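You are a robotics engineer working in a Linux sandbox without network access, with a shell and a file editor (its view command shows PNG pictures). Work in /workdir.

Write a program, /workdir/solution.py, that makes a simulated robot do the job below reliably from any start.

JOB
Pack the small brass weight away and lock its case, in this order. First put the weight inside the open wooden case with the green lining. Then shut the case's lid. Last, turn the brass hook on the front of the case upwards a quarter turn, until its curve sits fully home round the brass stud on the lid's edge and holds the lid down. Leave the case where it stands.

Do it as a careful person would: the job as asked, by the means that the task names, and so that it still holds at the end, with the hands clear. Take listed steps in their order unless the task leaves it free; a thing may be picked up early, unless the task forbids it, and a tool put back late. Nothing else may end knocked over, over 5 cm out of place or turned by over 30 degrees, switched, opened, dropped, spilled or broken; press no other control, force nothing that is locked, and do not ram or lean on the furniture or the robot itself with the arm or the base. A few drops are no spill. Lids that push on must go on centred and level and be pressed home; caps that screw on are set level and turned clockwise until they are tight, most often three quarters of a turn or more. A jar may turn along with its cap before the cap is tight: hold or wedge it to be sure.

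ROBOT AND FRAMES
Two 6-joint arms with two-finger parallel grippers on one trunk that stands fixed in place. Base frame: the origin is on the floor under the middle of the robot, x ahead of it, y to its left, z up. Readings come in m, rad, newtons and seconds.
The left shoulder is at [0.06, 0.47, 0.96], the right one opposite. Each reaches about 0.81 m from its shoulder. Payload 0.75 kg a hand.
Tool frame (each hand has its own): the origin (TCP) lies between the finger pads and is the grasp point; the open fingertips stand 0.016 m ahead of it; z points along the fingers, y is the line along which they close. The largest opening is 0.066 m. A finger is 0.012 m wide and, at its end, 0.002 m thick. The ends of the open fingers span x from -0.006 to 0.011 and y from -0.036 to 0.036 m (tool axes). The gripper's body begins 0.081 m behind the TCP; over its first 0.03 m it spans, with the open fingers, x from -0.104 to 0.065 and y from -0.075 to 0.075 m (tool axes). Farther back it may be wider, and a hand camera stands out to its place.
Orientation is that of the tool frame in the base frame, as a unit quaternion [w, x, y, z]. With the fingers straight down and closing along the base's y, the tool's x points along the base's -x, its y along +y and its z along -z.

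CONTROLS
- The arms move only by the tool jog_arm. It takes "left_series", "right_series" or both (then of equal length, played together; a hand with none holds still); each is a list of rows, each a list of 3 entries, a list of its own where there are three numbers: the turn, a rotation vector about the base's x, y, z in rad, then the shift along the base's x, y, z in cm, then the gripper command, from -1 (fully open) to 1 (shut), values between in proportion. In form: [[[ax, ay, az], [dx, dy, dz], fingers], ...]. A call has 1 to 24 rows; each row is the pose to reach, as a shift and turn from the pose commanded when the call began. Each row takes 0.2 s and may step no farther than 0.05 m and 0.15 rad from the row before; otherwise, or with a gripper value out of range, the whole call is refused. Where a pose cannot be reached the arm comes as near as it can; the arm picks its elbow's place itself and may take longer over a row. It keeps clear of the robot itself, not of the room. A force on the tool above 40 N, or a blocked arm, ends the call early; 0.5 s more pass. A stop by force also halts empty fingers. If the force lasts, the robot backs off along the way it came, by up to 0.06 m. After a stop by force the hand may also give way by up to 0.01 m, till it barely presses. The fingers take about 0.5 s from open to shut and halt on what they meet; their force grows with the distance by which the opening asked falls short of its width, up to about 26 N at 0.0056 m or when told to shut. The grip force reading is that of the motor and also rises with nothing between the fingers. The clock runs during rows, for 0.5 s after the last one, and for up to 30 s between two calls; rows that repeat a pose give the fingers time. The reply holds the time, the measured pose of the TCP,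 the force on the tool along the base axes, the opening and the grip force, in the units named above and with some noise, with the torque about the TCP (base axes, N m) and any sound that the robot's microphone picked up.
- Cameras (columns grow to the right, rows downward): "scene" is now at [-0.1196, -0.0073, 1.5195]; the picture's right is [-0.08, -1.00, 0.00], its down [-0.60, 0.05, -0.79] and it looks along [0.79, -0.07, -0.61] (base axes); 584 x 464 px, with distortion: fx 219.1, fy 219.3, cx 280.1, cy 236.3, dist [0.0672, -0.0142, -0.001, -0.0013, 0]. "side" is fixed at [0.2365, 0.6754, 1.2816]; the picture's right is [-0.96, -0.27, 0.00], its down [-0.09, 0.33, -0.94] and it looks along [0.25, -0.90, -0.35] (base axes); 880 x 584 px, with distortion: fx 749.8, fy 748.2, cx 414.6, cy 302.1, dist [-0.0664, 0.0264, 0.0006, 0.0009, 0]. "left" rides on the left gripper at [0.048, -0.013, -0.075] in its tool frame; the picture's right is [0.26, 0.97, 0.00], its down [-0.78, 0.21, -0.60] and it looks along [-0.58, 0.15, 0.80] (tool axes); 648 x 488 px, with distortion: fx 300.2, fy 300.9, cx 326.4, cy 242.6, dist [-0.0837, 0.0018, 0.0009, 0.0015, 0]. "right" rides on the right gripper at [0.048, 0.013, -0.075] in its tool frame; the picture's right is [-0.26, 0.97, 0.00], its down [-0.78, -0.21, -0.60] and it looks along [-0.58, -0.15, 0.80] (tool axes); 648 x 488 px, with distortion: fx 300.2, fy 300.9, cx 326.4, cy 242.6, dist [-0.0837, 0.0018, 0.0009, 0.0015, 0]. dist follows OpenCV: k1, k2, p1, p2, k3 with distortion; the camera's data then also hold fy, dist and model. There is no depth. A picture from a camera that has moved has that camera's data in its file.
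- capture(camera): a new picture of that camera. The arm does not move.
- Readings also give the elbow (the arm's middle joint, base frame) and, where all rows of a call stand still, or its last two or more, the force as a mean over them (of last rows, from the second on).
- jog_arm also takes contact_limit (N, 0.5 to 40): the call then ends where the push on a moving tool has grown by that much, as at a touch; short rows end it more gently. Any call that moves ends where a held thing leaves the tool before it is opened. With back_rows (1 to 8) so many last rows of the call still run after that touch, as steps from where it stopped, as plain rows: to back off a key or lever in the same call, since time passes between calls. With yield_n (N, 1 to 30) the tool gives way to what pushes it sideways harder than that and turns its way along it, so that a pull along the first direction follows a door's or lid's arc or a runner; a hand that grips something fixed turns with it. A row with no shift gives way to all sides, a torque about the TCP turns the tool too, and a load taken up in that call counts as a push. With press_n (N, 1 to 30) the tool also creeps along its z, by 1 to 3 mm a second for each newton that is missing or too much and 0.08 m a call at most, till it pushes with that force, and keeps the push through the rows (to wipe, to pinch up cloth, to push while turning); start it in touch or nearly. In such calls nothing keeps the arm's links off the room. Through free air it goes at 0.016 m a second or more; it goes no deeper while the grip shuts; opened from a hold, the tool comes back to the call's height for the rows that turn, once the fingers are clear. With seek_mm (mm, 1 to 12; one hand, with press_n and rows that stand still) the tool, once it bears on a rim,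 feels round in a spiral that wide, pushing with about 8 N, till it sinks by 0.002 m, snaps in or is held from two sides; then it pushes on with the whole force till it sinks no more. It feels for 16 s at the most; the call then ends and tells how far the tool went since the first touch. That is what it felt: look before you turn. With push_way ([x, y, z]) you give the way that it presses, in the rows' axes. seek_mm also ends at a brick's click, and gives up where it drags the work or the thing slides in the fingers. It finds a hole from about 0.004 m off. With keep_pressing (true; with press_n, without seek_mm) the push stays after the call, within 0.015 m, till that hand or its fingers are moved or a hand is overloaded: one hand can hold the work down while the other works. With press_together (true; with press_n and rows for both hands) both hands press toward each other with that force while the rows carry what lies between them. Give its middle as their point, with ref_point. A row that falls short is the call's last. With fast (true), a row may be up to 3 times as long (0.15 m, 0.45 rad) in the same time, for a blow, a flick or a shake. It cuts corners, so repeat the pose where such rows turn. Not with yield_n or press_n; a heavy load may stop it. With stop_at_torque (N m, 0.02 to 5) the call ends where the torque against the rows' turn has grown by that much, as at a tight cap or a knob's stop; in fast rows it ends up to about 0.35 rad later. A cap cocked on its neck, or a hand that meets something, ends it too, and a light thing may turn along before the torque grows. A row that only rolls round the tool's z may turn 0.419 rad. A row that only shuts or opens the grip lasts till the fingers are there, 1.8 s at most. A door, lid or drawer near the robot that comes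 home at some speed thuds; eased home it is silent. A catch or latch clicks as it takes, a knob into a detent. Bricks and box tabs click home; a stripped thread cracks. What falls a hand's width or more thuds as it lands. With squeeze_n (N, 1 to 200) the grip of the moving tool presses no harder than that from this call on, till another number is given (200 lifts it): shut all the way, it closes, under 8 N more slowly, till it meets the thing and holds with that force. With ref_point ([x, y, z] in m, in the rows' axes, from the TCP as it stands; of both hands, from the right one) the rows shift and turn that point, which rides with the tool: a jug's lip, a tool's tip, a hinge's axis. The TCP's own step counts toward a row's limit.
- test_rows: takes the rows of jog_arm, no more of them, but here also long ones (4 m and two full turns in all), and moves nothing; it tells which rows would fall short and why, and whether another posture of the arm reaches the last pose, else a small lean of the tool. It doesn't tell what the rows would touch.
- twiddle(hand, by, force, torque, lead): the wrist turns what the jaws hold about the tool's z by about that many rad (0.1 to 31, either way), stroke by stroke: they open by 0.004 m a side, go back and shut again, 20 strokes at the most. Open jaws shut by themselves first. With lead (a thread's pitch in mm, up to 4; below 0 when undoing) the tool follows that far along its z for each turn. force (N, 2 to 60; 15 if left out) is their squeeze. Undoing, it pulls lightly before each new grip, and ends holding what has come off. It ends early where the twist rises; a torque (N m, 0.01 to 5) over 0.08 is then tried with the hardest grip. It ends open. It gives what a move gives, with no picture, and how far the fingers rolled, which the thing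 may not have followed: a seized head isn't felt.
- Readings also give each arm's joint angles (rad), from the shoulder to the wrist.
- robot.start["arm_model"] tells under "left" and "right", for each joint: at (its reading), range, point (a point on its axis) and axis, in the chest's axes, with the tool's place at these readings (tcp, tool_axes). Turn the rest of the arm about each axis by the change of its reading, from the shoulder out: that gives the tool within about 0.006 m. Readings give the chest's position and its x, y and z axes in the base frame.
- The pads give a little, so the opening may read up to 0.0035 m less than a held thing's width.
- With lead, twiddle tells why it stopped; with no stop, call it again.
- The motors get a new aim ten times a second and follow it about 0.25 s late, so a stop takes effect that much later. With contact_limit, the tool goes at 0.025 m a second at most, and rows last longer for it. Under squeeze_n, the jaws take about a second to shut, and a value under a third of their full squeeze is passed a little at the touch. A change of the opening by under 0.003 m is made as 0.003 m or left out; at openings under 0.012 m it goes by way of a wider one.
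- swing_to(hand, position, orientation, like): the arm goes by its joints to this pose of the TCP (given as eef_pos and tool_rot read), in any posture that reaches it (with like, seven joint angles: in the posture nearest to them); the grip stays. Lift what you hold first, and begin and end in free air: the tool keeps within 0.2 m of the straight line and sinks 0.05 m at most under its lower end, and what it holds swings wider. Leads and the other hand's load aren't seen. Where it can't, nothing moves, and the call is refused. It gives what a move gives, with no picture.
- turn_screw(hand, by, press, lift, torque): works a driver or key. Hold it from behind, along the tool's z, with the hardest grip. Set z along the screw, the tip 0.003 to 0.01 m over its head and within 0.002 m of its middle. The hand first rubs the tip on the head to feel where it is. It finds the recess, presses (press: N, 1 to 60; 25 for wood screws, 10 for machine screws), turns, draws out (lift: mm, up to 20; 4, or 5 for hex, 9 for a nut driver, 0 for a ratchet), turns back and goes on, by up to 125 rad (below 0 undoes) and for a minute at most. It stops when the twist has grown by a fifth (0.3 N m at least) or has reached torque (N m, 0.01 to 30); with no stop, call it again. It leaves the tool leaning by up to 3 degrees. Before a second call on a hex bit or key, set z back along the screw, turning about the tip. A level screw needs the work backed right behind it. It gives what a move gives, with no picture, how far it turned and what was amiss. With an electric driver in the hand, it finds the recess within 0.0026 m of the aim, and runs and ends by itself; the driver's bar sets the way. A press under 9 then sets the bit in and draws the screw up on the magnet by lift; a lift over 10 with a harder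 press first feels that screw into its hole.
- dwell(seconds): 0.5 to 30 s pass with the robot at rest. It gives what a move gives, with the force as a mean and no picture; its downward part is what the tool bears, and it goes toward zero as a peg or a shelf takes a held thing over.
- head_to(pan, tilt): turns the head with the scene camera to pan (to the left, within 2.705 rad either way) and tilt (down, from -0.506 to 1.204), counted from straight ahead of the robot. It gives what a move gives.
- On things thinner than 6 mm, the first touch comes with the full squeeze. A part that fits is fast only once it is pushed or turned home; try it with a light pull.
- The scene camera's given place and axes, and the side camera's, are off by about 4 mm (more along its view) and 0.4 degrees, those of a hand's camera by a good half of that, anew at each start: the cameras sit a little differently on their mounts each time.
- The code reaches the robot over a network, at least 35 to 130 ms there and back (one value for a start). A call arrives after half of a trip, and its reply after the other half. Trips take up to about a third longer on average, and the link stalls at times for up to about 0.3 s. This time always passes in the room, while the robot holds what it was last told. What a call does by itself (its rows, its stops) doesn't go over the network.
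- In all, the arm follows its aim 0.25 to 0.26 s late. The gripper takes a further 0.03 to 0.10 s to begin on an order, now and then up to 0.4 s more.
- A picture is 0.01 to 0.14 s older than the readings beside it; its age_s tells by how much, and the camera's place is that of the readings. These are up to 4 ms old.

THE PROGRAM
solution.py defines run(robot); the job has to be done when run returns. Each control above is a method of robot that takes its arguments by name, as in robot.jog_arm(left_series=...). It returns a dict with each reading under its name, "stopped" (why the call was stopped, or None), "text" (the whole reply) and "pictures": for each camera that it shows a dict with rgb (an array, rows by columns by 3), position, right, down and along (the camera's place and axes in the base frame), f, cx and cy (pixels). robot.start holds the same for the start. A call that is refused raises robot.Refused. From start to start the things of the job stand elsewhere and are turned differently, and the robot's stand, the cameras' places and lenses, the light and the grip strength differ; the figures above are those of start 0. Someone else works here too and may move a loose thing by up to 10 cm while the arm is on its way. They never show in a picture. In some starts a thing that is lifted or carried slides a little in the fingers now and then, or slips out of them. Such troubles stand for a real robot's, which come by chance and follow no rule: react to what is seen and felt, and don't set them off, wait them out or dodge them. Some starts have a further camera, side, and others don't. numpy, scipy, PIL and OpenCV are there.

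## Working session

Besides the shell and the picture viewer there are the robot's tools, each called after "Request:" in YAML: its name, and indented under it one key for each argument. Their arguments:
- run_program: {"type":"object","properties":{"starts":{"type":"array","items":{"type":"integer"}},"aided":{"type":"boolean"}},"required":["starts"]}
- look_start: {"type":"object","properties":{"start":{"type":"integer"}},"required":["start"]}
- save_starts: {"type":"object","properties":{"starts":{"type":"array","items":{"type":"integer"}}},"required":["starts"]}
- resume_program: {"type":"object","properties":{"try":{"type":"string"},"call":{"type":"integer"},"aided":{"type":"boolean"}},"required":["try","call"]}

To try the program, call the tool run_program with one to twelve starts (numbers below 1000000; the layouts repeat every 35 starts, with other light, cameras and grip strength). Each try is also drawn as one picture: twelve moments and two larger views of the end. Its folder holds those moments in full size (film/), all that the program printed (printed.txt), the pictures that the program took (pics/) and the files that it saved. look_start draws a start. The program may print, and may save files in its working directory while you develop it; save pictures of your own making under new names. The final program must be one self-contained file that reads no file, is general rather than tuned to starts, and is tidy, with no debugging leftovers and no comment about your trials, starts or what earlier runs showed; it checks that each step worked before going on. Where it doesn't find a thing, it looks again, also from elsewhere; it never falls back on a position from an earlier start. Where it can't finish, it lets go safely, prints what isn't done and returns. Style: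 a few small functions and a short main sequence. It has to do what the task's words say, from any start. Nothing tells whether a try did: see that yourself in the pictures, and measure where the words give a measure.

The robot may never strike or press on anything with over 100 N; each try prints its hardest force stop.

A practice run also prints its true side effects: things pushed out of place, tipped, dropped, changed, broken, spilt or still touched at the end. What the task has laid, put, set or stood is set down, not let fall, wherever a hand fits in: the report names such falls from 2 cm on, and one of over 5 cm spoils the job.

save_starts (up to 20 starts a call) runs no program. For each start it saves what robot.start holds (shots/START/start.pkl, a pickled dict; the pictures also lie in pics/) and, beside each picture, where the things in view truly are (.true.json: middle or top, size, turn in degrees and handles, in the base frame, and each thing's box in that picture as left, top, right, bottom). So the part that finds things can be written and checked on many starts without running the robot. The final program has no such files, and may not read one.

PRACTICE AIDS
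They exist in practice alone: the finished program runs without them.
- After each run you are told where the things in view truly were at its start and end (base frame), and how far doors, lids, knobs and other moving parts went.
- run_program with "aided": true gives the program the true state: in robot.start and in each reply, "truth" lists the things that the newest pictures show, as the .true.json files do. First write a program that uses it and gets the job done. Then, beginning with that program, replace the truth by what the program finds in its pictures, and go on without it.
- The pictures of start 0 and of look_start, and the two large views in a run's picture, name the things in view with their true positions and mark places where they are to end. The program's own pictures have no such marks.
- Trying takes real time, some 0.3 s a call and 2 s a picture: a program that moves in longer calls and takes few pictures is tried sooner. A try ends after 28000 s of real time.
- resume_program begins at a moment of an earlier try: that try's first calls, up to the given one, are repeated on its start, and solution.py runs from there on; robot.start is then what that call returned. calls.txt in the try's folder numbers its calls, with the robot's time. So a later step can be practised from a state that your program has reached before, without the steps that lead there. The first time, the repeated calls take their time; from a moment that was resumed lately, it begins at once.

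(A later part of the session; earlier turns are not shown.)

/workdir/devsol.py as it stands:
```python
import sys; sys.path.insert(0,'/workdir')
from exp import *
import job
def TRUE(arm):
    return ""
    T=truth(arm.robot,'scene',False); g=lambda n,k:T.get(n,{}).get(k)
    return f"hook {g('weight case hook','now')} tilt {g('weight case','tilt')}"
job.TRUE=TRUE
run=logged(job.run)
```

View /workdir/runs/034_start423/film.png

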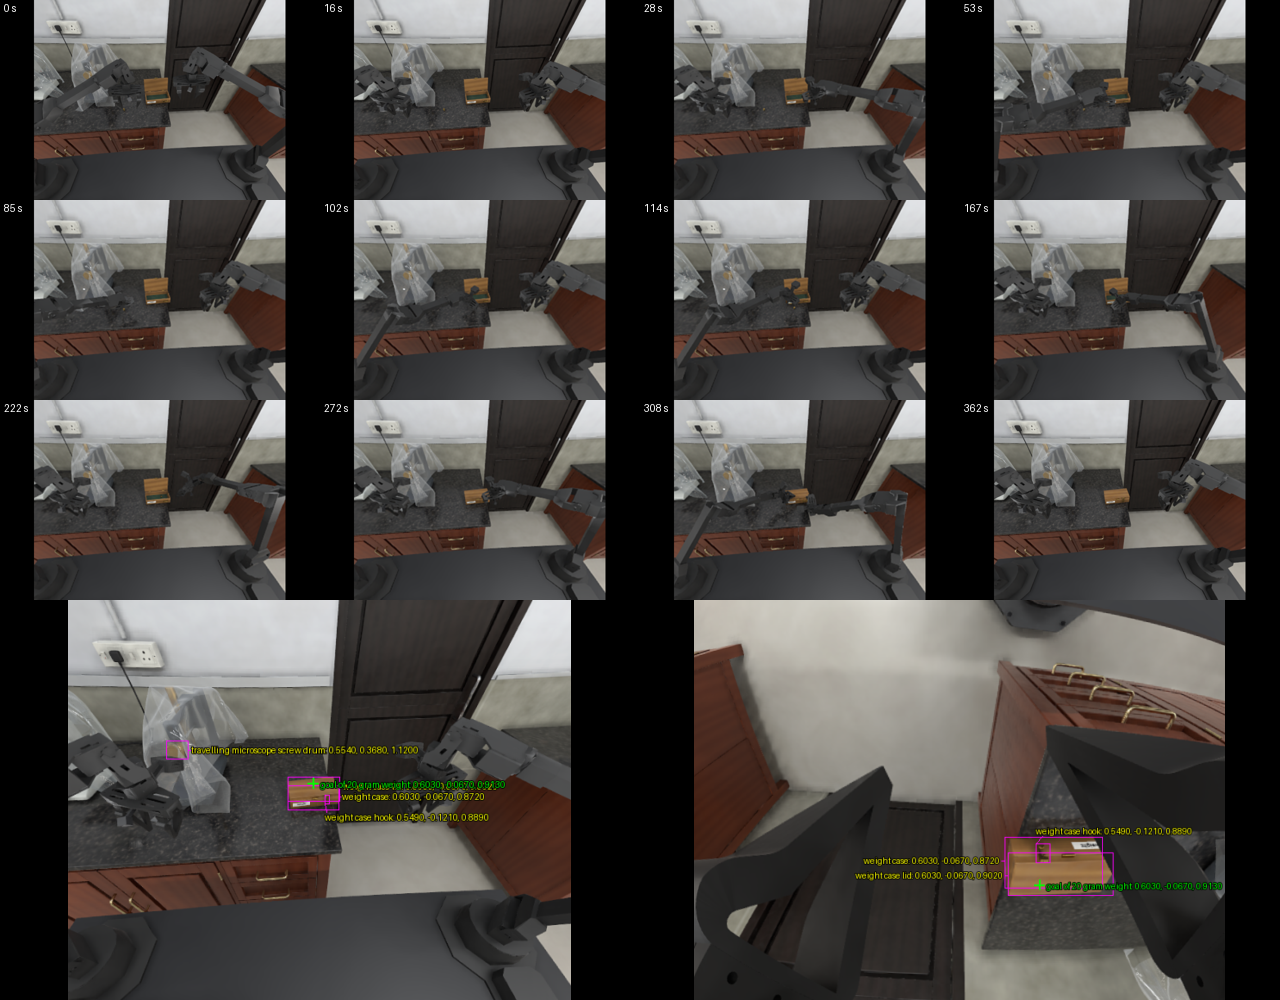

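Request:
run_program:
  starts: [432,433,434,435,436,437,438,439,440,441,442,443]

```text
start 432: the program ran to its end; ended at 305 s after 107 calls; force stops 0; side effects: none; picture: runs/035_start432/film.png
truly, at the start (base frame, m): 20 gram weight middle [0.466, 0.118, 0.86], turned 31.0 degrees; weight case middle [0.478, -0.034, 0.872], turned -81.0 degrees; weight case lid middle [0.549, -0.022, 0.947], turned to 100.0 degrees (shut 0.0, open 100.0); weight case hook middle [0.43, -0.101, 0.873], turned to 90.0 degrees (shut 0.0, open 90.0); travelling microscope screw drum middle [0.554, 0.368, 1.12], turned to 0.0 degrees (shut 0.0, open 3600.0)
truly, at the end (base frame, m): 20 gram weight middle [0.482, -0.005, 0.868], turned 45.0 degrees; weight case middle [0.481, -0.03, 0.872], turned -80.0 degrees; weight case lid middle [0.481, -0.03, 0.902], turned to -0.0 degrees (shut 0.0, open 100.0); weight case hook middle [0.432, -0.088, 0.889], turned to 0.0 degrees (shut 0.0, open 90.0); travelling microscope screw drum middle [0.554, 0.368, 1.12], turned to 0.0 degrees (shut 0.0, open 3600.0)
truly, parts that move: weight case lid turns from 0 (shut) to 100 (open) degrees: 100 at the start, -0 to 100 on the way, -0 at the end; weight case hook turns from 0 (shut) to 90 (open) degrees: 90 at the start, -0 to 90 on the way, 0 at the end; travelling microscope screw drum turns from 0 (shut) to 3600 (open) degrees: 0 at the start, 0 to 0 on the way, 0 at the end; microscope bench third top drawer slides from 0 (shut) to 370 (open) mm: 0 at the start, 0 to 0 on the way, 0 at the end; microscope bench third upper drawer slides from 0 (shut) to 370 (open) mm: 0 at the start, 0 to 0 on the way, 0 at the end
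Done.

start 433: the program ran to its end; ended at 357 s after 120 calls; force stops 0; side effects: none; picture: runs/035_start433/film.png
truly, at the start (base frame, m): 20 gram weight middle [0.429, 0.248, 0.86], turned 175.0 degrees; weight case middle [0.547, 0.146, 0.872], turned -97.0 degrees; weight case lid middle [0.619, 0.138, 0.947], turned to 100.0 degrees (shut 0.0, open 100.0); weight case hook middle [0.482, 0.095, 0.873], turned to 90.0 degrees (shut 0.0, open 90.0); travelling microscope screw drum middle [0.554, 0.418, 1.12], turned to 0.0 degrees (shut 0.0, open 3600.0)
truly, at the end (base frame, m): 20 gram weight middle [0.556, 0.142, 0.868], turned 156.0 degrees; weight case middle [0.55, 0.151, 0.872], turned -98.0 degrees; weight case lid middle [0.549, 0.151, 0.902], turned to -0.0 degrees (shut 0.0, open 100.0); weight case hook middle [0.485, 0.111, 0.889], turned to 0.0 degrees (shut 0.0, open 90.0); travelling microscope screw drum middle [0.554, 0.418, 1.12], turned to 0.0 degrees (shut 0.0, open 3600.0)
truly, parts that move: weight case lid turns from 0 (shut) to 100 (open) degrees: 100 at the start, -0 to 100 on the way, -0 at the end; weight case hook turns from 0 (shut) to 90 (open) degrees: 90 at the start, -0 to 90 on the way, 0 at the end; travelling microscope screw drum turns from 0 (shut) to 3600 (open) degrees: 0 at the start, 0 to 0 on the way, 0 at the end; microscope bench third top drawer slides from 0 (shut) to 370 (open) mm: 0 at the start, 0 to 0 on the way, 0 at the end; microscope bench third upper drawer slides from 0 (shut) to 370 (open) mm: 0 at the start, 0 to 0 on the way, 0 at the end; travelling microscope carriage slides from 0 (shut) to 50 (open) mm: 0 at the start, 0 to 0 on the way, 0 at the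 end
Done.

start 434: the program ran to its end; ended at 385 s after 136 calls; force stops 0; side effects: none; picture: runs/035_start434/film.png
truly, at the start (base frame, m): 20 gram weight middle [0.489, 0.185, 0.86], turned -1.0 degrees; weight case middle [0.55, 0.05, 0.872], turned -90.0 degrees; weight case lid middle [0.622, 0.05, 0.947], turned to 100.0 degrees (shut 0.0, open 100.0); weight case hook middle [0.491, -0.008, 0.873], turned to 90.0 degrees (shut 0.0, open 90.0); travelling microscope screw drum middle [0.554, 0.368, 1.12], turned to 0.0 degrees (shut 0.0, open 3600.0)
truly, at the end (base frame, m): 20 gram weight middle [0.564, 0.081, 0.868], turned 0.0 degrees; weight case middle [0.553, 0.053, 0.872], turned -91.0 degrees; weight case lid middle [0.553, 0.053, 0.902], turned to -0.0 degrees (shut 0.0, open 100.0); weight case hook middle [0.494, 0.005, 0.889], turned to 0.0 degrees (shut 0.0, open 90.0); travelling microscope screw drum middle [0.554, 0.368, 1.12], turned to 0.0 degrees (shut 0.0, open 3600.0)
truly, parts that move: weight case lid turns from 0 (shut) to 100 (open) degrees: 100 at the start, -0 to 100 on the way, -0 at the end; weight case hook turns from 0 (shut) to 90 (open) degrees: 90 at the start, -0 to 90 on the way, 0 at the end; travelling microscope screw drum turns from 0 (shut) to 3600 (open) degrees: 0 at the start, 0 to 0 on the way, 0 at the end; microscope bench third top drawer slides from 0 (shut) to 370 (open) mm: 0 at the start, 0 to 0 on the way, 0 at the end; microscope bench third upper drawer slides from 0 (shut) to 370 (open) mm: 0 at the start, 0 to 0 on the way, 0 at the end; travelling microscope carriage slides from 0 (shut) to 50 (open) mm: 0 at the start, 0 to 0 on the way, 0 at the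 end
pack_weight: the weight is gone from its place
Done.

start 435: the program ran to its end; ended at 301 s after 108 calls; force stops 0; side effects: none; picture: runs/035_start435/film.png
truly, at the start (base frame, m): 20 gram weight middle [0.448, 0.062, 0.86], turned 130.0 degrees; weight case middle [0.596, 0.024, 0.872], turned -76.0 degrees; weight case lid middle [0.666, 0.042, 0.947], turned to 100.0 degrees (shut 0.0, open 100.0); weight case hook middle [0.554, -0.047, 0.873], turned to 90.0 degrees (shut 0.0, open 90.0); travelling microscope screw drum middle [0.554, 0.368, 1.12], turned to 0.0 degrees (shut 0.0, open 3600.0)
truly, at the end (base frame, m): 20 gram weight middle [0.597, 0.062, 0.868], turned 124.0 degrees; weight case middle [0.597, 0.026, 0.872], turned -76.0 degrees; weight case lid middle [0.597, 0.026, 0.902], turned to -0.0 degrees (shut 0.0, open 100.0); weight case hook middle [0.552, -0.035, 0.889], turned to 0.0 degrees (shut 0.0, open 90.0); travelling microscope screw drum middle [0.554, 0.368, 1.12], turned to 0.0 degrees (shut 0.0, open 3600.0)
truly, parts that move: weight case lid turns from 0 (shut) to 100 (open) degrees: 100 at the start, -0 to 100 on the way, -0 at the end; weight case hook turns from 0 (shut) to 90 (open) degrees: 90 at the start, -0 to 90 on the way, 0 at the end; travelling microscope screw drum turns from 0 (shut) to 3600 (open) degrees: 0 at the start, 0 to 0 on the way, 0 at the end; microscope bench third top drawer slides from 0 (shut) to 370 (open) mm: 0 at the start, 0 to 0 on the way, 0 at the end; microscope bench third upper drawer slides from 0 (shut) to 370 (open) mm: 0 at the start, 0 to 0 on the way, 0 at the end; travelling microscope carriage slides from 0 (shut) to 50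 (open) mm: 0 at the start, 0 to 0 on the way, 0 at the end
Done.

start 436: the program ran to its end; ended at 311 s after 115 calls; force stops 0; side effects: none; picture: runs/035_start436/film.png
truly, at the start (base frame, m): 20 gram weight middle [0.459, 0.143, 0.86], turned 109.0 degrees; weight case middle [0.489, -0.009, 0.872], turned -97.0 degrees; weight case lid middle [0.561, -0.019, 0.947], turned to 100.0 degrees (shut 0.0, open 100.0); weight case hook middle [0.423, -0.059, 0.873], turned to 90.0 degrees (shut 0.0, open 90.0); travelling microscope screw drum middle [0.604, 0.368, 1.12], turned to 0.0 degrees (shut 0.0, open 3600.0)
truly, at the end (base frame, m): 20 gram weight middle [0.505, 0.017, 0.868], turned 161.0 degrees; weight case middle [0.492, -0.008, 0.872], turned -98.0 degrees; weight case lid middle [0.492, -0.008, 0.902], turned to -0.0 degrees (shut 0.0, open 100.0); weight case hook middle [0.427, -0.048, 0.889], turned to 0.0 degrees (shut 0.0, open 90.0); travelling microscope screw drum middle [0.604, 0.368, 1.12], turned to 0.0 degrees (shut 0.0, open 3600.0)
truly, parts that move: weight case lid turns from 0 (shut) to 100 (open) degrees: 100 at the start, -0 to 100 on the way, -0 at the end; weight case hook turns from 0 (shut) to 90 (open) degrees: 90 at the start, -0 to 90 on the way, 0 at the end; travelling microscope screw drum turns from 0 (shut) to 3600 (open) degrees: 0 at the start, 0 to 0 on the way, 0 at the end; microscope bench third top drawer slides from 0 (shut) to 370 (open) mm: 0 at the start, 0 to 0 on the way, 0 at the end; microscope bench third upper drawer slides from 0 (shut) to 370 (open) mm: 0 at the start, 0 to 0 on the way, 0 at the end
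Done.

start 437: the program ran to its end; ended at 307 s after 113 calls; force stops 0; side effects: none; picture: runs/035_start437/film.png
truly, at the start (base frame, m): 20 gram weight middle [0.428, 0.129, 0.86], turned 150.0 degrees; weight case middle [0.55, 0.05, 0.872], turned -90.0 degrees; weight case lid middle [0.622, 0.05, 0.947], turned to 100.0 degrees (shut 0.0, open 100.0); weight case hook middle [0.491, -0.008, 0.873], turned to 90.0 degrees (shut 0.0, open 90.0); travelling microscope screw drum middle [0.554, 0.368, 1.12], turned to 0.0 degrees (shut 0.0, open 3600.0)
truly, at the end (base frame, m): 20 gram weight middle [0.563, 0.081, 0.868], turned 167.0 degrees; weight case middle [0.554, 0.051, 0.872], turned -89.0 degrees; weight case lid middle [0.553, 0.051, 0.902], turned to -0.0 degrees (shut 0.0, open 100.0); weight case hook middle [0.495, 0.002, 0.889], turned to 0.0 degrees (shut 0.0, open 90.0); travelling microscope screw drum middle [0.554, 0.368, 1.12], turned to 0.0 degrees (shut 0.0, open 3600.0)
truly, parts that move: weight case lid turns from 0 (shut) to 100 (open) degrees: 100 at the start, -0 to 100 on the way, -0 at the end; weight case hook turns from 0 (shut) to 90 (open) degrees: 90 at the start, -0 to 90 on the way, 0 at the end; travelling microscope screw drum turns from 0 (shut) to 3600 (open) degrees: 0 at the start, 0 to 0 on the way, 0 at the end; microscope bench third top drawer slides from 0 (shut) to 370 (open) mm: 0 at the start, 0 to 0 on the way, 0 at the end; microscope bench third upper drawer slides from 0 (shut) to 370 (open) mm: 0 at the start, 0 to 0 on the way, 0 at the end; travelling microscope carriage slides from 0 (shut) to 50 (open) mm: 0 at the start, 0 to 0 on the way, 0 at the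 end; travelling microscope zero button slides from 0 (shut) to 3 (open) mm: -0 at the start, -0 to -0 on the way, -0 at the end
Done.

start 438: the program ran to its end; ended at 301 s after 110 calls; force stops 1, the hardest at 40 N; side effects: none; picture: runs/035_start438/film.png
truly, at the start (base frame, m): 20 gram weight middle [0.453, 0.15, 0.86], turned -102.0 degrees; weight case middle [0.491, -0.07, 0.872], turned -94.0 degrees; weight case lid middle [0.563, -0.076, 0.947], turned to 100.0 degrees (shut 0.0, open 100.0); weight case hook middle [0.428, -0.124, 0.873], turned to 90.0 degrees (shut 0.0, open 90.0); travelling microscope screw drum middle [0.554, 0.368, 1.12], turned to 0.0 degrees (shut 0.0, open 3600.0)
truly, at the end (base frame, m): 20 gram weight middle [0.507, -0.027, 0.868], turned -132.0 degrees; weight case middle [0.496, -0.066, 0.872], turned -95.0 degrees; weight case lid middle [0.496, -0.066, 0.902], turned to -0.0 degrees (shut 0.0, open 100.0); weight case hook middle [0.433, -0.108, 0.889], turned to 0.0 degrees (shut 0.0, open 90.0); travelling microscope screw drum middle [0.554, 0.368, 1.12], turned to 0.0 degrees (shut 0.0, open 3600.0)
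truly, parts that move: weight case lid turns from 0 (shut) to 100 (open) degrees: 100 at the start, -0 to 100 on the way, -0 at the end; weight case hook turns from 0 (shut) to 90 (open) degrees: 90 at the start, -0 to 90 on the way, 0 at the end; travelling microscope screw drum turns from 0 (shut) to 3600 (open) degrees: 0 at the start, 0 to 0 on the way, 0 at the end; microscope bench third top drawer slides from 0 (shut) to 370 (open) mm: 0 at the start, 0 to 0 on the way, 0 at the end; microscope bench third upper drawer slides from 0 (shut) to 370 (open) mm: 0 at the start, 0 to 0 on the way, 0 at the end
Done.

start 439: the program ran to its end; ended at 362 s after 121 calls; force stops 0; side effects: none; picture: runs/035_start439/film.png
truly, at the start (base frame, m): 20 gram weight middle [0.59, 0.199, 0.86], turned -14.0 degrees; weight case middle [0.446, 0.092, 0.872], turned -104.0 degrees; weight case lid middle [0.516, 0.074, 0.947], turned to 100.0 degrees (shut 0.0, open 100.0); weight case hook middle [0.375, 0.05, 0.873], turned to 90.0 degrees (shut 0.0, open 90.0); objective pot cap middle [0.41, 0.91, 0.893], turned 180.0 degrees; objective pot middle [0.41, 0.91, 0.873], turned 180.0 degrees
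truly, at the end (base frame, m): 20 gram weight middle [0.44, 0.095, 0.868], turned 45.0 degrees; weight case middle [0.451, 0.095, 0.872], turned -108.0 degrees; weight case lid middle [0.451, 0.095, 0.902], turned to -0.0 degrees (shut 0.0, open 100.0); weight case hook middle [0.38, 0.067, 0.889], turned to 0.0 degrees (shut 0.0, open 90.0); travelling microscope screw drum middle [0.554, 0.368, 1.12], turned to 0.0 degrees (shut 0.0, open 3600.0)
truly, parts that move: weight case lid turns from 0 (shut) to 100 (open) degrees: 100 at the start, -0 to 100 on the way, -0 at the end; weight case hook turns from 0 (shut) to 90 (open) degrees: 90 at the start, -0 to 90 on the way, 0 at the end; travelling microscope screw drum turns from 0 (shut) to 3600 (open) degrees: 0 at the start, 0 to 0 on the way, 0 at the end; travelling microscope carriage slides from 0 (shut) to 50 (open) mm: 0 at the start, 0 to 0 on the way, 0 at the end; microscope bench third top drawer slides from 0 (shut) to 370 (open) mm: 0 at the start, 0 to 0 on the way, 0 at the end; microscope bench third upper drawer slides from 0 (shut) to 370 (open) mm: 0 at the start, 0 to 0 on the way, 0 at the end
Done.

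start 440: the program ran to its end; ended at 306 s after 115 calls; force stops 0; side effects: none; picture: runs/035_start440/film.png
truly, at the start (base frame, m): 20 gram weight middle [0.46, 0.041, 0.86], turned -84.0 degrees; weight case middle [0.557, -0.033, 0.872], turned -96.0 degrees; weight case lid middle [0.629, -0.04, 0.947], turned to 100.0 degrees (shut 0.0, open 100.0); weight case hook middle [0.493, -0.085, 0.873], turned to 90.0 degrees (shut 0.0, open 90.0); travelling microscope screw drum middle [0.554, 0.268, 1.12], turned to 0.0 degrees (shut 0.0, open 3600.0)
truly, at the end (base frame, m): 20 gram weight middle [0.565, -0.068, 0.868], turned -137.0 degrees; weight case middle [0.56, -0.032, 0.872], turned -95.0 degrees; weight case lid middle [0.56, -0.032, 0.902], turned to -0.0 degrees (shut 0.0, open 100.0); weight case hook middle [0.497, -0.074, 0.889], turned to 0.0 degrees (shut 0.0, open 90.0); travelling microscope screw drum middle [0.554, 0.268, 1.12], turned to 0.0 degrees (shut 0.0, open 3600.0)
truly, parts that move: weight case lid turns from 0 (shut) to 100 (open) degrees: 100 at the start, -0 to 100 on the way, -0 at the end; weight case hook turns from 0 (shut) to 90 (open) degrees: 90 at the start, -0 to 90 on the way, 0 at the end; travelling microscope screw drum turns from 0 (shut) to 3600 (open) degrees: 0 at the start, 0 to 0 on the way, 0 at the end; microscope bench third top drawer slides from 0 (shut) to 370 (open) mm: 0 at the start, 0 to 0 on the way, 0 at the end; microscope bench third upper drawer slides from 0 (shut) to 370 (open) mm: 0 at the start, 0 to 0 on the way, 0 at the end; travelling microscope carriage slides from 0 (shut) to 50 (open) mm: 0 at the start, 0 to 0 on the way, 0 at the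 end
Done.

start 441: the program ran to its end; ended at 300 s after 106 calls; force stops 0; side effects: none; picture: runs/035_start441/film.png
truly, at the start (base frame, m): 20 gram weight middle [0.462, 0.099, 0.86], turned -123.0 degrees; weight case middle [0.565, 0.03, 0.872], turned -80.0 degrees; weight case lid middle [0.636, 0.042, 0.947], turned to 100.0 degrees (shut 0.0, open 100.0); weight case hook middle [0.517, -0.037, 0.873], turned to 90.0 degrees (shut 0.0, open 90.0); travelling microscope screw drum middle [0.554, 0.318, 1.12], turned to 0.0 degrees (shut 0.0, open 3600.0)
truly, at the end (base frame, m): 20 gram weight middle [0.567, 0.063, 0.868], turned -138.0 degrees; weight case middle [0.567, 0.037, 0.872], turned -80.0 degrees; weight case lid middle [0.567, 0.037, 0.902], turned to -0.0 degrees (shut 0.0, open 100.0); weight case hook middle [0.517, -0.02, 0.889], turned to 0.0 degrees (shut 0.0, open 90.0); travelling microscope screw drum middle [0.554, 0.318, 1.12], turned to 0.0 degrees (shut 0.0, open 3600.0)
truly, parts that move: weight case lid turns from 0 (shut) to 100 (open) degrees: 100 at the start, -0 to 100 on the way, -0 at the end; weight case hook turns from 0 (shut) to 90 (open) degrees: 90 at the start, -0 to 90 on the way, 0 at the end; travelling microscope screw drum turns from 0 (shut) to 3600 (open) degrees: 0 at the start, 0 to 0 on the way, 0 at the end; microscope bench third top drawer slides from 0 (shut) to 370 (open) mm: 0 at the start, 0 to 0 on the way, 0 at the end; microscope bench third upper drawer slides from 0 (shut) to 370 (open) mm: 0 at the start, 0 to 0 on the way, 0 at the end; travelling microscope carriage slides from 0 (shut) to 50 (open) mm: 0 at the start, 0 to 0 on the way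, 0 at the end
Done.

start 442: the program ran to its end; ended at 327 s after 118 calls; force stops 0; side effects: none; picture: runs/035_start442/film.png
truly, at the start (base frame, m): 20 gram weight middle [0.442, 0.171, 0.86], turned 89.0 degrees; weight case middle [0.585, 0.082, 0.872], turned -94.0 degrees; weight case lid middle [0.657, 0.077, 0.947], turned to 100.0 degrees (shut 0.0, open 100.0); weight case hook middle [0.523, 0.028, 0.873], turned to 90.0 degrees (shut 0.0, open 90.0); travelling microscope screw drum middle [0.554, 0.418, 1.12], turned to 0.0 degrees (shut 0.0, open 3600.0)
truly, at the end (base frame, m): 20 gram weight middle [0.598, 0.112, 0.868], turned 95.0 degrees; weight case middle [0.587, 0.084, 0.872], turned -94.0 degrees; weight case lid middle [0.587, 0.084, 0.902], turned to -0.0 degrees (shut 0.0, open 100.0); weight case hook middle [0.525, 0.04, 0.889], turned to 0.0 degrees (shut 0.0, open 90.0); travelling microscope screw drum middle [0.554, 0.418, 1.12], turned to 0.0 degrees (shut 0.0, open 3600.0)
truly, parts that move: weight case lid turns from 0 (shut) to 100 (open) degrees: 100 at the start, -0 to 100 on the way, -0 at the end; weight case hook turns from 0 (shut) to 90 (open) degrees: 90 at the start, -0 to 90 on the way, 0 at the end; travelling microscope screw drum turns from 0 (shut) to 3600 (open) degrees: 0 at the start, 0 to 0 on the way, 0 at the end; microscope bench third top drawer slides from 0 (shut) to 370 (open) mm: 0 at the start, 0 to 0 on the way, 0 at the end; microscope bench third upper drawer slides from 0 (shut) to 370 (open) mm: 0 at the start, 0 to 0 on the way, 0 at the end; travelling microscope carriage slides from 0 (shut) to 50 (open) mm: 0 at the start, 0 to 0 on the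 way, 0 at the end
Done.

start 443: the program ran to its end; ended at 337 s after 119 calls; force stops 0; side effects: none; picture: runs/035_start443/film.png
truly, at the start (base frame, m): 20 gram weight middle [0.595, 0.202, 0.86], turned -62.0 degrees; weight case middle [0.467, 0.051, 0.872], turned -78.0 degrees; weight case lid middle [0.538, 0.066, 0.947], turned to 100.0 degrees (shut 0.0, open 100.0); weight case hook middle [0.422, -0.019, 0.873], turned to 90.0 degrees (shut 0.0, open 90.0); objective pot cap middle [0.41, 0.96, 0.893], turned 180.0 degrees; objective pot middle [0.41, 0.96, 0.873], turned 180.0 degrees; travelling microscope screw drum middle [0.554, 0.418, 1.12], turned to 0.0 degrees (shut 0.0, open 3600.0)
truly, at the end (base frame, m): 20 gram weight middle [0.488, 0.064, 0.868], turned 44.0 degrees; weight case middle [0.472, 0.054, 0.872], turned -77.0 degrees; weight case lid middle [0.472, 0.054, 0.902], turned to -0.0 degrees (shut 0.0, open 100.0); weight case hook middle [0.425, -0.006, 0.889], turned to 0.0 degrees (shut 0.0, open 90.0); travelling microscope screw drum middle [0.554, 0.418, 1.12], turned to 0.0 degrees (shut 0.0, open 3600.0)
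truly, parts that move: weight case lid turns from 0 (shut) to 100 (open) degrees: 100 at the start, -0 to 100 on the way, -0 at the end; weight case hook turns from 0 (shut) to 90 (open) degrees: 90 at the start, -0 to 90 on the way, 0 at the end; travelling microscope screw drum turns from 0 (shut) to 3600 (open) degrees: 0 at the start, 0 to 0 on the way, 0 at the end; travelling microscope carriage slides from 0 (shut) to 50 (open) mm: 0 at the start, 0 to 0 on the way, 0 at the end; microscope bench third top drawer slides from 0 (shut) to 370 (open) mm: 0 at the start, 0 to 0 on the way, 0 at the end; microscope bench third upper drawer slides from 0 (shut) to 370 (open) mm: 0 at the start, 0 to 0 on the way, 0 at the end
Done.
```

```bash
cd /workdir && head -3 runs/035_start438/calls.txt | cut -c1-250; grep -n -i -B3 -A3 "stop\|force" runs/035_start438/calls.txt | cut -c1-220 | head -30; ls runs/035_start438/film runs/035_start438/pics | grep -v json | tr '\n' ' '
```

```text
1 7.1 s jog_arm
2 8.4 s jog_arm
3 9.7 s jog_arm
runs/035_start438/film: 00_0s.png 01_16s.png 02_28s.png 03_45s.png 04_93s.png 05_105s.png 06_147s.png 07_166s.png 08_212s.png 09_236s.png 10_276s.png 11_301s.png  runs/035_start438/pics: 000_left.png 000_right.png 000_scene.png 000_side.png 008_scene.png 011_right.png 014_right.png 016_right.png 021_left.png 024_left.png 026_left.png 030_left.png 034_left.png 040_left.png 051_left.png 058_right.png 064_right.png 079_right.png 083_right.png 087_right.png 104_right.png 108_right.png 124_right.png 130_right.png 
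```

Request:
run_program:
  starts: [444,445,446,447,448,449,450,451,452,453,454]

```text
start 444: the program ran to its end; ended at 304 s after 110 calls; force stops 0; side effects: none; picture: runs/036_start444/film.png
truly, at the start (base frame, m): 20 gram weight middle [0.471, 0.197, 0.86], turned 54.0 degrees; weight case middle [0.55, 0.1, 0.872], turned -90.0 degrees; weight case lid middle [0.622, 0.1, 0.947], turned to 100.0 degrees (shut 0.0, open 100.0); weight case hook middle [0.491, 0.042, 0.873], turned to 90.0 degrees (shut 0.0, open 90.0); travelling microscope screw drum middle [0.554, 0.418, 1.12], turned to 0.0 degrees (shut 0.0, open 3600.0)
truly, at the end (base frame, m): 20 gram weight middle [0.562, 0.106, 0.868], turned 53.0 degrees; weight case middle [0.552, 0.101, 0.872], turned -90.0 degrees; weight case lid middle [0.551, 0.101, 0.902], turned to -0.0 degrees (shut 0.0, open 100.0); weight case hook middle [0.493, 0.053, 0.889], turned to 0.0 degrees (shut 0.0, open 90.0); travelling microscope screw drum middle [0.554, 0.418, 1.12], turned to 0.0 degrees (shut 0.0, open 3600.0)
truly, parts that move: weight case lid turns from 0 (shut) to 100 (open) degrees: 100 at the start, -0 to 100 on the way, -0 at the end; weight case hook turns from 0 (shut) to 90 (open) degrees: 90 at the start, -0 to 90 on the way, 0 at the end; travelling microscope screw drum turns from 0 (shut) to 3600 (open) degrees: 0 at the start, 0 to 0 on the way, 0 at the end; microscope bench third top drawer slides from 0 (shut) to 370 (open) mm: 0 at the start, 0 to 0 on the way, 0 at the end; microscope bench third upper drawer slides from 0 (shut) to 370 (open) mm: 0 at the start, 0 to 0 on the way, 0 at the end; travelling microscope carriage slides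 from 0 (shut) to 50 (open) mm: 0 at the start, 0 to 0 on the way, 0 at the end
Done.

start 445: the program ran to its end; ended at 346 s after 115 calls; force stops 0; side effects: none; picture: runs/036_start445/film.png
truly, at the start (base frame, m): 20 gram weight middle [0.41, 0.126, 0.86], turned -29.0 degrees; weight case middle [0.527, -0.04, 0.872], turned -100.0 degrees; weight case lid middle [0.598, -0.053, 0.947], turned to 100.0 degrees (shut 0.0, open 100.0); weight case hook middle [0.459, -0.087, 0.873], turned to 90.0 degrees (shut 0.0, open 90.0); travelling microscope screw drum middle [0.554, 0.368, 1.12], turned to 0.0 degrees (shut 0.0, open 3600.0)
truly, at the end (base frame, m): 20 gram weight middle [0.554, -0.004, 0.868], turned -27.0 degrees; weight case middle [0.53, -0.04, 0.872], turned -99.0 degrees; weight case lid middle [0.529, -0.04, 0.902], turned to -0.0 degrees (shut 0.0, open 100.0); weight case hook middle [0.464, -0.078, 0.889], turned to 0.0 degrees (shut 0.0, open 90.0); travelling microscope screw drum middle [0.554, 0.368, 1.12], turned to 0.0 degrees (shut 0.0, open 3600.0)
truly, parts that move: weight case lid turns from 0 (shut) to 100 (open) degrees: 100 at the start, -0 to 100 on the way, -0 at the end; weight case hook turns from 0 (shut) to 90 (open) degrees: 90 at the start, -0 to 90 on the way, 0 at the end; travelling microscope screw drum turns from 0 (shut) to 3600 (open) degrees: 0 at the start, 0 to 0 on the way, 0 at the end; microscope bench third top drawer slides from 0 (shut) to 370 (open) mm: 0 at the start, 0 to 0 on the way, 0 at the end; microscope bench third upper drawer slides from 0 (shut) to 370 (open) mm: 0 at the start, 0 to 0 on the way, 0 at the end; travelling microscope carriage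 slides from 0 (shut) to 50 (open) mm: 0 at the start, 0 to 0 on the way, 0 at the end
Done.

start 446: the program ran to its end; ended at 344 s after 113 calls; force stops 0; side effects: none; picture: runs/036_start446/film.png
truly, at the start (base frame, m): 20 gram weight middle [0.432, 0.037, 0.86], turned 88.0 degrees; weight case middle [0.522, -0.021, 0.872], turned -89.0 degrees; weight case lid middle [0.594, -0.02, 0.947], turned to 100.0 degrees (shut 0.0, open 100.0); weight case hook middle [0.465, -0.081, 0.873], turned to 90.0 degrees (shut 0.0, open 90.0); travelling microscope screw drum middle [0.554, 0.318, 1.12], turned to 0.0 degrees (shut 0.0, open 3600.0)
truly, at the end (base frame, m): 20 gram weight middle [0.537, -0.05, 0.868], turned 62.0 degrees; weight case middle [0.527, -0.018, 0.872], turned -88.0 degrees; weight case lid middle [0.527, -0.018, 0.902], turned to -0.0 degrees (shut 0.0, open 100.0); weight case hook middle [0.47, -0.068, 0.889], turned to 0.0 degrees (shut 0.0, open 90.0); travelling microscope screw drum middle [0.554, 0.318, 1.12], turned to 0.0 degrees (shut 0.0, open 3600.0)
truly, parts that move: weight case lid turns from 0 (shut) to 100 (open) degrees: 100 at the start, -0 to 100 on the way, -0 at the end; weight case hook turns from 0 (shut) to 90 (open) degrees: 90 at the start, -0 to 90 on the way, 0 at the end; travelling microscope screw drum turns from 0 (shut) to 3600 (open) degrees: 0 at the start, 0 to 0 on the way, 0 at the end; microscope bench third top drawer slides from 0 (shut) to 370 (open) mm: 0 at the start, 0 to 0 on the way, 0 at the end; microscope bench third upper drawer slides from 0 (shut) to 370 (open) mm: 0 at the start, 0 to 0 on the way, 0 at the end
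Done.

start 447: the program ran to its end; ended at 307 s after 109 calls; force stops 0; side effects: none; picture: runs/036_start447/film.png
truly, at the start (base frame, m): 20 gram weight middle [0.386, 0.036, 0.86], turned 149.0 degrees; weight case middle [0.602, -0.1, 0.872], turned -96.0 degrees; weight case lid middle [0.674, -0.107, 0.947], turned to 100.0 degrees (shut 0.0, open 100.0); weight case hook middle [0.538, -0.152, 0.873], turned to 90.0 degrees (shut 0.0, open 90.0); travelling microscope screw drum middle [0.554, 0.168, 1.12], turned to 0.0 degrees (shut 0.0, open 3600.0)
truly, at the end (base frame, m): 20 gram weight middle [0.611, -0.133, 0.868], turned 98.0 degrees; weight case middle [0.607, -0.097, 0.872], turned -95.0 degrees; weight case lid middle [0.606, -0.097, 0.902], turned to -0.0 degrees (shut 0.0, open 100.0); weight case hook middle [0.544, -0.14, 0.889], turned to 0.0 degrees (shut 0.0, open 90.0); travelling microscope screw drum middle [0.554, 0.168, 1.12], turned to 0.0 degrees (shut 0.0, open 3600.0)
truly, parts that move: weight case lid turns from 0 (shut) to 100 (open) degrees: 100 at the start, -0 to 100 on the way, -0 at the end; weight case hook turns from 0 (shut) to 90 (open) degrees: 90 at the start, -0 to 90 on the way, 0 at the end; travelling microscope screw drum turns from 0 (shut) to 3600 (open) degrees: 0 at the start, 0 to 0 on the way, 0 at the end; microscope bench third top drawer slides from 0 (shut) to 370 (open) mm: 0 at the start, 0 to 0 on the way, 0 at the end; microscope bench third upper drawer slides from 0 (shut) to 370 (open) mm: 0 at the start, 0 to 0 on the way, 0 at the end; travelling microscope carriage slides from 0 (shut) to 50 (open) mm: 0 at the start, 0 to 0 on the way, 0 at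 the end
Done.

start 448: the program ran to its end; ended at 311 s after 106 calls; force stops 0; side effects: none; picture: runs/036_start448/film.png
truly, at the start (base frame, m): 20 gram weight middle [0.427, 0.104, 0.86], turned -13.0 degrees; weight case middle [0.468, -0.047, 0.872], turned -99.0 degrees; weight case lid middle [0.54, -0.058, 0.947], turned to 100.0 degrees (shut 0.0, open 100.0); weight case hook middle [0.401, -0.096, 0.873], turned to 90.0 degrees (shut 0.0, open 90.0); travelling microscope screw drum middle [0.554, 0.368, 1.12], turned to 0.0 degrees (shut 0.0, open 3600.0)
truly, at the end (base frame, m): 20 gram weight middle [0.483, -0.014, 0.868], turned 52.0 degrees; weight case middle [0.47, -0.046, 0.872], turned -99.0 degrees; weight case lid middle [0.47, -0.046, 0.902], turned to -0.0 degrees (shut 0.0, open 100.0); weight case hook middle [0.405, -0.084, 0.889], turned to 0.0 degrees (shut 0.0, open 90.0); travelling microscope screw drum middle [0.554, 0.368, 1.12], turned to 0.0 degrees (shut 0.0, open 3600.0)
truly, parts that move: weight case lid turns from 0 (shut) to 100 (open) degrees: 100 at the start, -0 to 100 on the way, -0 at the end; weight case hook turns from 0 (shut) to 90 (open) degrees: 90 at the start, -0 to 90 on the way, 0 at the end; travelling microscope screw drum turns from 0 (shut) to 3600 (open) degrees: 0 at the start, 0 to 0 on the way, 0 at the end; microscope bench third top drawer slides from 0 (shut) to 370 (open) mm: 0 at the start, 0 to 0 on the way, 0 at the end; microscope bench third upper drawer slides from 0 (shut) to 370 (open) mm: 0 at the start, 0 to 0 on the way, 0 at the end
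Done.

start 449: the program ran to its end; ended at 302 s after 105 calls; force stops 0; side effects: none; picture: runs/036_start449/film.png
truly, at the start (base frame, m): 20 gram weight middle [0.464, 0.079, 0.86], turned -119.0 degrees; weight case middle [0.55, 0.05, 0.872], turned -90.0 degrees; weight case lid middle [0.622, 0.05, 0.947], turned to 100.0 degrees (shut 0.0, open 100.0); weight case hook middle [0.491, -0.008, 0.873], turned to 90.0 degrees (shut 0.0, open 90.0); travelling microscope screw drum middle [0.554, 0.368, 1.12], turned to 0.0 degrees (shut 0.0, open 3600.0)
truly, at the end (base frame, m): 20 gram weight middle [0.561, 0.076, 0.868], turned -110.0 degrees; weight case middle [0.553, 0.052, 0.872], turned -90.0 degrees; weight case lid middle [0.553, 0.052, 0.902], turned to -0.0 degrees (shut 0.0, open 100.0); weight case hook middle [0.494, 0.004, 0.889], turned to 0.0 degrees (shut 0.0, open 90.0); travelling microscope screw drum middle [0.554, 0.368, 1.12], turned to 0.0 degrees (shut 0.0, open 3600.0)
truly, parts that move: weight case lid turns from 0 (shut) to 100 (open) degrees: 100 at the start, -0 to 100 on the way, -0 at the end; weight case hook turns from 0 (shut) to 90 (open) degrees: 90 at the start, -0 to 90 on the way, 0 at the end; travelling microscope screw drum turns from 0 (shut) to 3600 (open) degrees: 0 at the start, 0 to 0 on the way, 0 at the end; microscope bench third top drawer slides from 0 (shut) to 370 (open) mm: 0 at the start, 0 to 0 on the way, 0 at the end; microscope bench third upper drawer slides from 0 (shut) to 370 (open) mm: 0 at the start, 0 to 0 on the way, 0 at the end; travelling microscope carriage slides from 0 (shut) to 50 (open) mm: 0 at the start, 0 to 0 on the way, 0 at the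 end
Done.

start 450: the program ran to its end; ended at 299 s after 107 calls; force stops 0; side effects: none; picture: runs/036_start450/film.png
truly, at the start (base frame, m): 20 gram weight middle [0.396, 0.174, 0.86], turned 178.0 degrees; weight case middle [0.44, -0.047, 0.872], turned -77.0 degrees; weight case lid middle [0.511, -0.031, 0.947], turned to 100.0 degrees (shut 0.0, open 100.0); weight case hook middle [0.396, -0.117, 0.873], turned to 90.0 degrees (shut 0.0, open 90.0); travelling microscope screw drum middle [0.554, 0.368, 1.12], turned to 0.0 degrees (shut 0.0, open 3600.0)
truly, at the end (base frame, m): 20 gram weight middle [0.443, -0.023, 0.868], turned 168.0 degrees; weight case middle [0.441, -0.041, 0.872], turned -77.0 degrees; weight case lid middle [0.441, -0.041, 0.902], turned to -0.0 degrees (shut 0.0, open 100.0); weight case hook middle [0.395, -0.101, 0.889], turned to 0.0 degrees (shut 0.0, open 90.0); travelling microscope screw drum middle [0.554, 0.368, 1.12], turned to 0.0 degrees (shut 0.0, open 3600.0)
truly, parts that move: weight case lid turns from 0 (shut) to 100 (open) degrees: 100 at the start, -0 to 100 on the way, -0 at the end; weight case hook turns from 0 (shut) to 90 (open) degrees: 90 at the start, -0 to 90 on the way, 0 at the end; travelling microscope screw drum turns from 0 (shut) to 3600 (open) degrees: 0 at the start, 0 to 0 on the way, 0 at the end; microscope bench third top drawer slides from 0 (shut) to 370 (open) mm: 0 at the start, 0 to 0 on the way, 0 at the end; microscope bench third upper drawer slides from 0 (shut) to 370 (open) mm: 0 at the start, 0 to 0 on the way, 0 at the end
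Done.

start 451: the program ran to its end; ended at 373 s after 123 calls; force stops 0; side effects: none; picture: runs/036_start451/film.png
truly, at the start (base frame, m): 20 gram weight middle [0.424, 0.242, 0.86], turned 84.0 degrees; weight case middle [0.599, 0.131, 0.872], turned -101.0 degrees; weight case lid middle [0.67, 0.118, 0.947], turned to 100.0 degrees (shut 0.0, open 100.0); weight case hook middle [0.531, 0.085, 0.873], turned to 90.0 degrees (shut 0.0, open 90.0); travelling microscope screw drum middle [0.554, 0.418, 1.12], turned to 0.0 degrees (shut 0.0, open 3600.0); travelling microscope cover middle [0.732, 0.443, 1.06], its own corners [[0.981, 0.595, 0.85], [0.512, 0.605, 0.85], [0.509, 0.308, 0.877], [0.967, 0.359, 0.915]], 23% lying open; travelling microscope carriage middle [0.775, 0.434, 1.14], slid to 0.0 (shut 0.0, open 0.05); travelling microscope middle [0.73, 0.47, 1.025], turned -180.0 degrees
truly, at the end (base frame, m): 20 gram weight middle [0.608, 0.125, 0.868], turned 63.0 degrees; weight case middle [0.597, 0.126, 0.872], turned -100.0 degrees; weight case lid middle [0.596, 0.126, 0.902], turned to -0.0 degrees (shut 0.0, open 100.0); weight case hook middle [0.53, 0.089, 0.889], turned to 0.0 degrees (shut 0.0, open 90.0); travelling microscope screw drum middle [0.554, 0.418, 1.12], turned to 0.0 degrees (shut 0.0, open 3600.0)
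truly, parts that move: weight case lid turns from 0 (shut) to 100 (open) degrees: 100 at the start, -0 to 100 on the way, -0 at the end; weight case hook turns from 0 (shut) to 90 (open) degrees: 90 at the start, -0 to 90 on the way, 0 at the end; travelling microscope screw drum turns from 0 (shut) to 3600 (open) degrees: 0 at the start, 0 to 0 on the way, 0 at the end; travelling microscope carriage slides from 0 (shut) to 50 (open) mm: 0 at the start, 0 to 0 on the way, 0 at the end; microscope bench third top drawer slides from 0 (shut) to 370 (open) mm: 0 at the start, 0 to 0 on the way, 0 at the end; microscope bench third upper drawer slides from 0 (shut) to 370 (open) mm: 0 at the start, 0 to 0 on the way, 0 at the end
Done.

start 452: the program ran to its end; ended at 390 s after 124 calls; force stops 0; side effects: none; picture: runs/036_start452/film.png
truly, at the start (base frame, m): 20 gram weight middle [0.424, 0.134, 0.86], turned -37.0 degrees; weight case middle [0.517, 0.099, 0.872], turned -98.0 degrees; weight case lid middle [0.589, 0.088, 0.947], turned to 100.0 degrees (shut 0.0, open 100.0); weight case hook middle [0.45, 0.05, 0.873], turned to 90.0 degrees (shut 0.0, open 90.0); travelling microscope screw drum middle [0.554, 0.368, 1.12], turned to 0.0 degrees (shut 0.0, open 3600.0)
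truly, at the end (base frame, m): 20 gram weight middle [0.528, 0.1, 0.868], turned -25.0 degrees; weight case middle [0.518, 0.1, 0.872], turned -99.0 degrees; weight case lid middle [0.518, 0.1, 0.902], turned to -0.0 degrees (shut 0.0, open 100.0); weight case hook middle [0.452, 0.061, 0.889], turned to 0.0 degrees (shut 0.0, open 90.0); travelling microscope screw drum middle [0.554, 0.368, 1.12], turned to 0.0 degrees (shut 0.0, open 3600.0)
truly, parts that move: weight case lid turns from 0 (shut) to 100 (open) degrees: 100 at the start, -0 to 100 on the way, -0 at the end; weight case hook turns from 0 (shut) to 90 (open) degrees: 90 at the start, -0 to 90 on the way, 0 at the end; travelling microscope screw drum turns from 0 (shut) to 3600 (open) degrees: 0 at the start, 0 to 0 on the way, 0 at the end; microscope bench third top drawer slides from 0 (shut) to 370 (open) mm: 0 at the start, 0 to 0 on the way, 0 at the end; travelling microscope zero button slides from 0 (shut) to 3 (open) mm: -0 at the start, -0 to -0 on the way, -0 at the end; microscope bench third upper drawer slides from 0 (shut) to 370 (open) mm: 0 at the start, 0 to 0 on the way, 0 at the end; travelling microscope carriage slides from 0 (shut) to 50 (open) mm: 0 at the start, 0 to 0 on the way, 0 at the end
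Done.

start 453: the program ran to its end; ended at 323 s after 115 calls; force stops 0; side effects: none; picture: runs/036_start453/film.png
truly, at the start (base frame, m): 20 gram weight middle [0.46, 0.069, 0.86], turned -33.0 degrees; weight case middle [0.584, -0.036, 0.872], turned -92.0 degrees; weight case lid middle [0.656, -0.038, 0.947], turned to 100.0 degrees (shut 0.0, open 100.0); weight case hook middle [0.524, -0.092, 0.873], turned to 90.0 degrees (shut 0.0, open 90.0); travelling microscope screw drum middle [0.554, 0.268, 1.12], turned to 0.0 degrees (shut 0.0, open 3600.0)
truly, at the end (base frame, m): 20 gram weight middle [0.608, -0.072, 0.868], turned -88.0 degrees; weight case middle [0.589, -0.032, 0.872], turned -92.0 degrees; weight case lid middle [0.589, -0.032, 0.902], turned to -0.0 degrees (shut 0.0, open 100.0); weight case hook middle [0.529, -0.079, 0.889], turned to 0.0 degrees (shut 0.0, open 90.0); travelling microscope screw drum middle [0.554, 0.268, 1.12], turned to 0.0 degrees (shut 0.0, open 3600.0)
truly, parts that move: weight case lid turns from 0 (shut) to 100 (open) degrees: 100 at the start, -0 to 100 on the way, -0 at the end; weight case hook turns from 0 (shut) to 90 (open) degrees: 90 at the start, -0 to 90 on the way, 0 at the end; travelling microscope screw drum turns from 0 (shut) to 3600 (open) degrees: 0 at the start, 0 to 0 on the way, 0 at the end; microscope bench third top drawer slides from 0 (shut) to 370 (open) mm: 0 at the start, 0 to 0 on the way, 0 at the end; microscope bench third upper drawer slides from 0 (shut) to 370 (open) mm: 0 at the start, 0 to 0 on the way, 0 at the end; travelling microscope carriage slides from 0 (shut) to 50 (open) mm: 0 at the start, 0 to 0 on the way,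 0 at the end
Done.

start 454: the program ran to its end; ended at 327 s after 117 calls; force stops 0; side effects: none; picture: runs/036_start454/film.png
truly, at the start (base frame, m): 20 gram weight middle [0.465, -0.013, 0.86], turned 106.0 degrees; weight case middle [0.582, -0.074, 0.872], turned -102.0 degrees; weight case lid middle [0.653, -0.089, 0.947], turned to 100.0 degrees (shut 0.0, open 100.0); weight case hook middle [0.512, -0.118, 0.873], turned to 90.0 degrees (shut 0.0, open 90.0); travelling microscope screw drum middle [0.554, 0.268, 1.12], turned to 0.0 degrees (shut 0.0, open 3600.0)
truly, at the end (base frame, m): 20 gram weight middle [0.593, -0.103, 0.868], turned 52.0 degrees; weight case middle [0.587, -0.072, 0.872], turned -101.0 degrees; weight case lid middle [0.587, -0.072, 0.902], turned to -0.0 degrees (shut 0.0, open 100.0); weight case hook middle [0.52, -0.109, 0.889], turned to 0.0 degrees (shut 0.0, open 90.0); travelling microscope screw drum middle [0.554, 0.268, 1.12], turned to 0.0 degrees (shut 0.0, open 3600.0)
truly, parts that move: weight case lid turns from 0 (shut) to 100 (open) degrees: 100 at the start, -0 to 100 on the way, -0 at the end; weight case hook turns from 0 (shut) to 90 (open) degrees: 90 at the start, -0 to 90 on the way, 0 at the end; travelling microscope screw drum turns from 0 (shut) to 3600 (open) degrees: 0 at the start, 0 to 0 on the way, 0 at the end; microscope bench third top drawer slides from 0 (shut) to 370 (open) mm: 0 at the start, 0 to 0 on the way, 0 at the end; microscope bench third upper drawer slides from 0 (shut) to 370 (open) mm: 0 at the start, 0 to 0 on the way, 0 at the end; travelling microscope carriage slides from 0 (shut) to 50 (open) mm: 0 at the start, 0 to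 0 on the way, 0 at the end
Done.
```

```bash
cd /workdir && md5sum solution.py good_034.py && cp devsol.py solution.py
```

```text
e3def5741b29b7a65353562a00119452  solution.py
e3def5741b29b7a65353562a00119452  good_034.py
```

Request:
run_program:
  starts: [438]
  aided: true

```text
start 438: the program ran to its end; ended at 305 s after 110 calls; force stops 3, the hardest at 40 N; side effects: none; picture: runs/037_start438/film.png
truly, at the start (base frame, m): 20 gram weight middle [0.453, 0.15, 0.86], turned -102.0 degrees; weight case middle [0.491, -0.07, 0.872], turned -94.0 degrees; weight case lid middle [0.563, -0.076, 0.947], turned to 100.0 degrees (shut 0.0, open 100.0); weight case hook middle [0.428, -0.124, 0.873], turned to 90.0 degrees (shut 0.0, open 90.0); travelling microscope screw drum middle [0.554, 0.368, 1.12], turned to 0.0 degrees (shut 0.0, open 3600.0)
truly, at the end (base frame, m): 20 gram weight middle [0.504, -0.026, 0.868], turned -132.0 degrees; weight case middle [0.496, -0.067, 0.872], turned -95.0 degrees; weight case lid middle [0.496, -0.067, 0.902], turned to -0.0 degrees (shut 0.0, open 100.0); weight case hook middle [0.433, -0.11, 0.889], turned to 0.0 degrees (shut 0.0, open 90.0); travelling microscope screw drum middle [0.554, 0.368, 1.12], turned to 0.0 degrees (shut 0.0, open 3600.0)
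truly, parts that move: weight case lid turns from 0 (shut) to 100 (open) degrees: 100 at the start, -0 to 100 on the way, -0 at the end; weight case hook turns from 0 (shut) to 90 (open) degrees: 90 at the start, -0 to 90 on the way, 0 at the end; travelling microscope screw drum turns from 0 (shut) to 3600 (open) degrees: 0 at the start, 0 to 0 on the way, 0 at the end; microscope bench third top drawer slides from 0 (shut) to 370 (open) mm: 0 at the start, 0 to 0 on the way, 0 at the end; microscope bench third upper drawer slides from 0 (shut) to 370 (open) mm: 0 at the start, 0 to 0 on the way, 0 at the end
Done.
```

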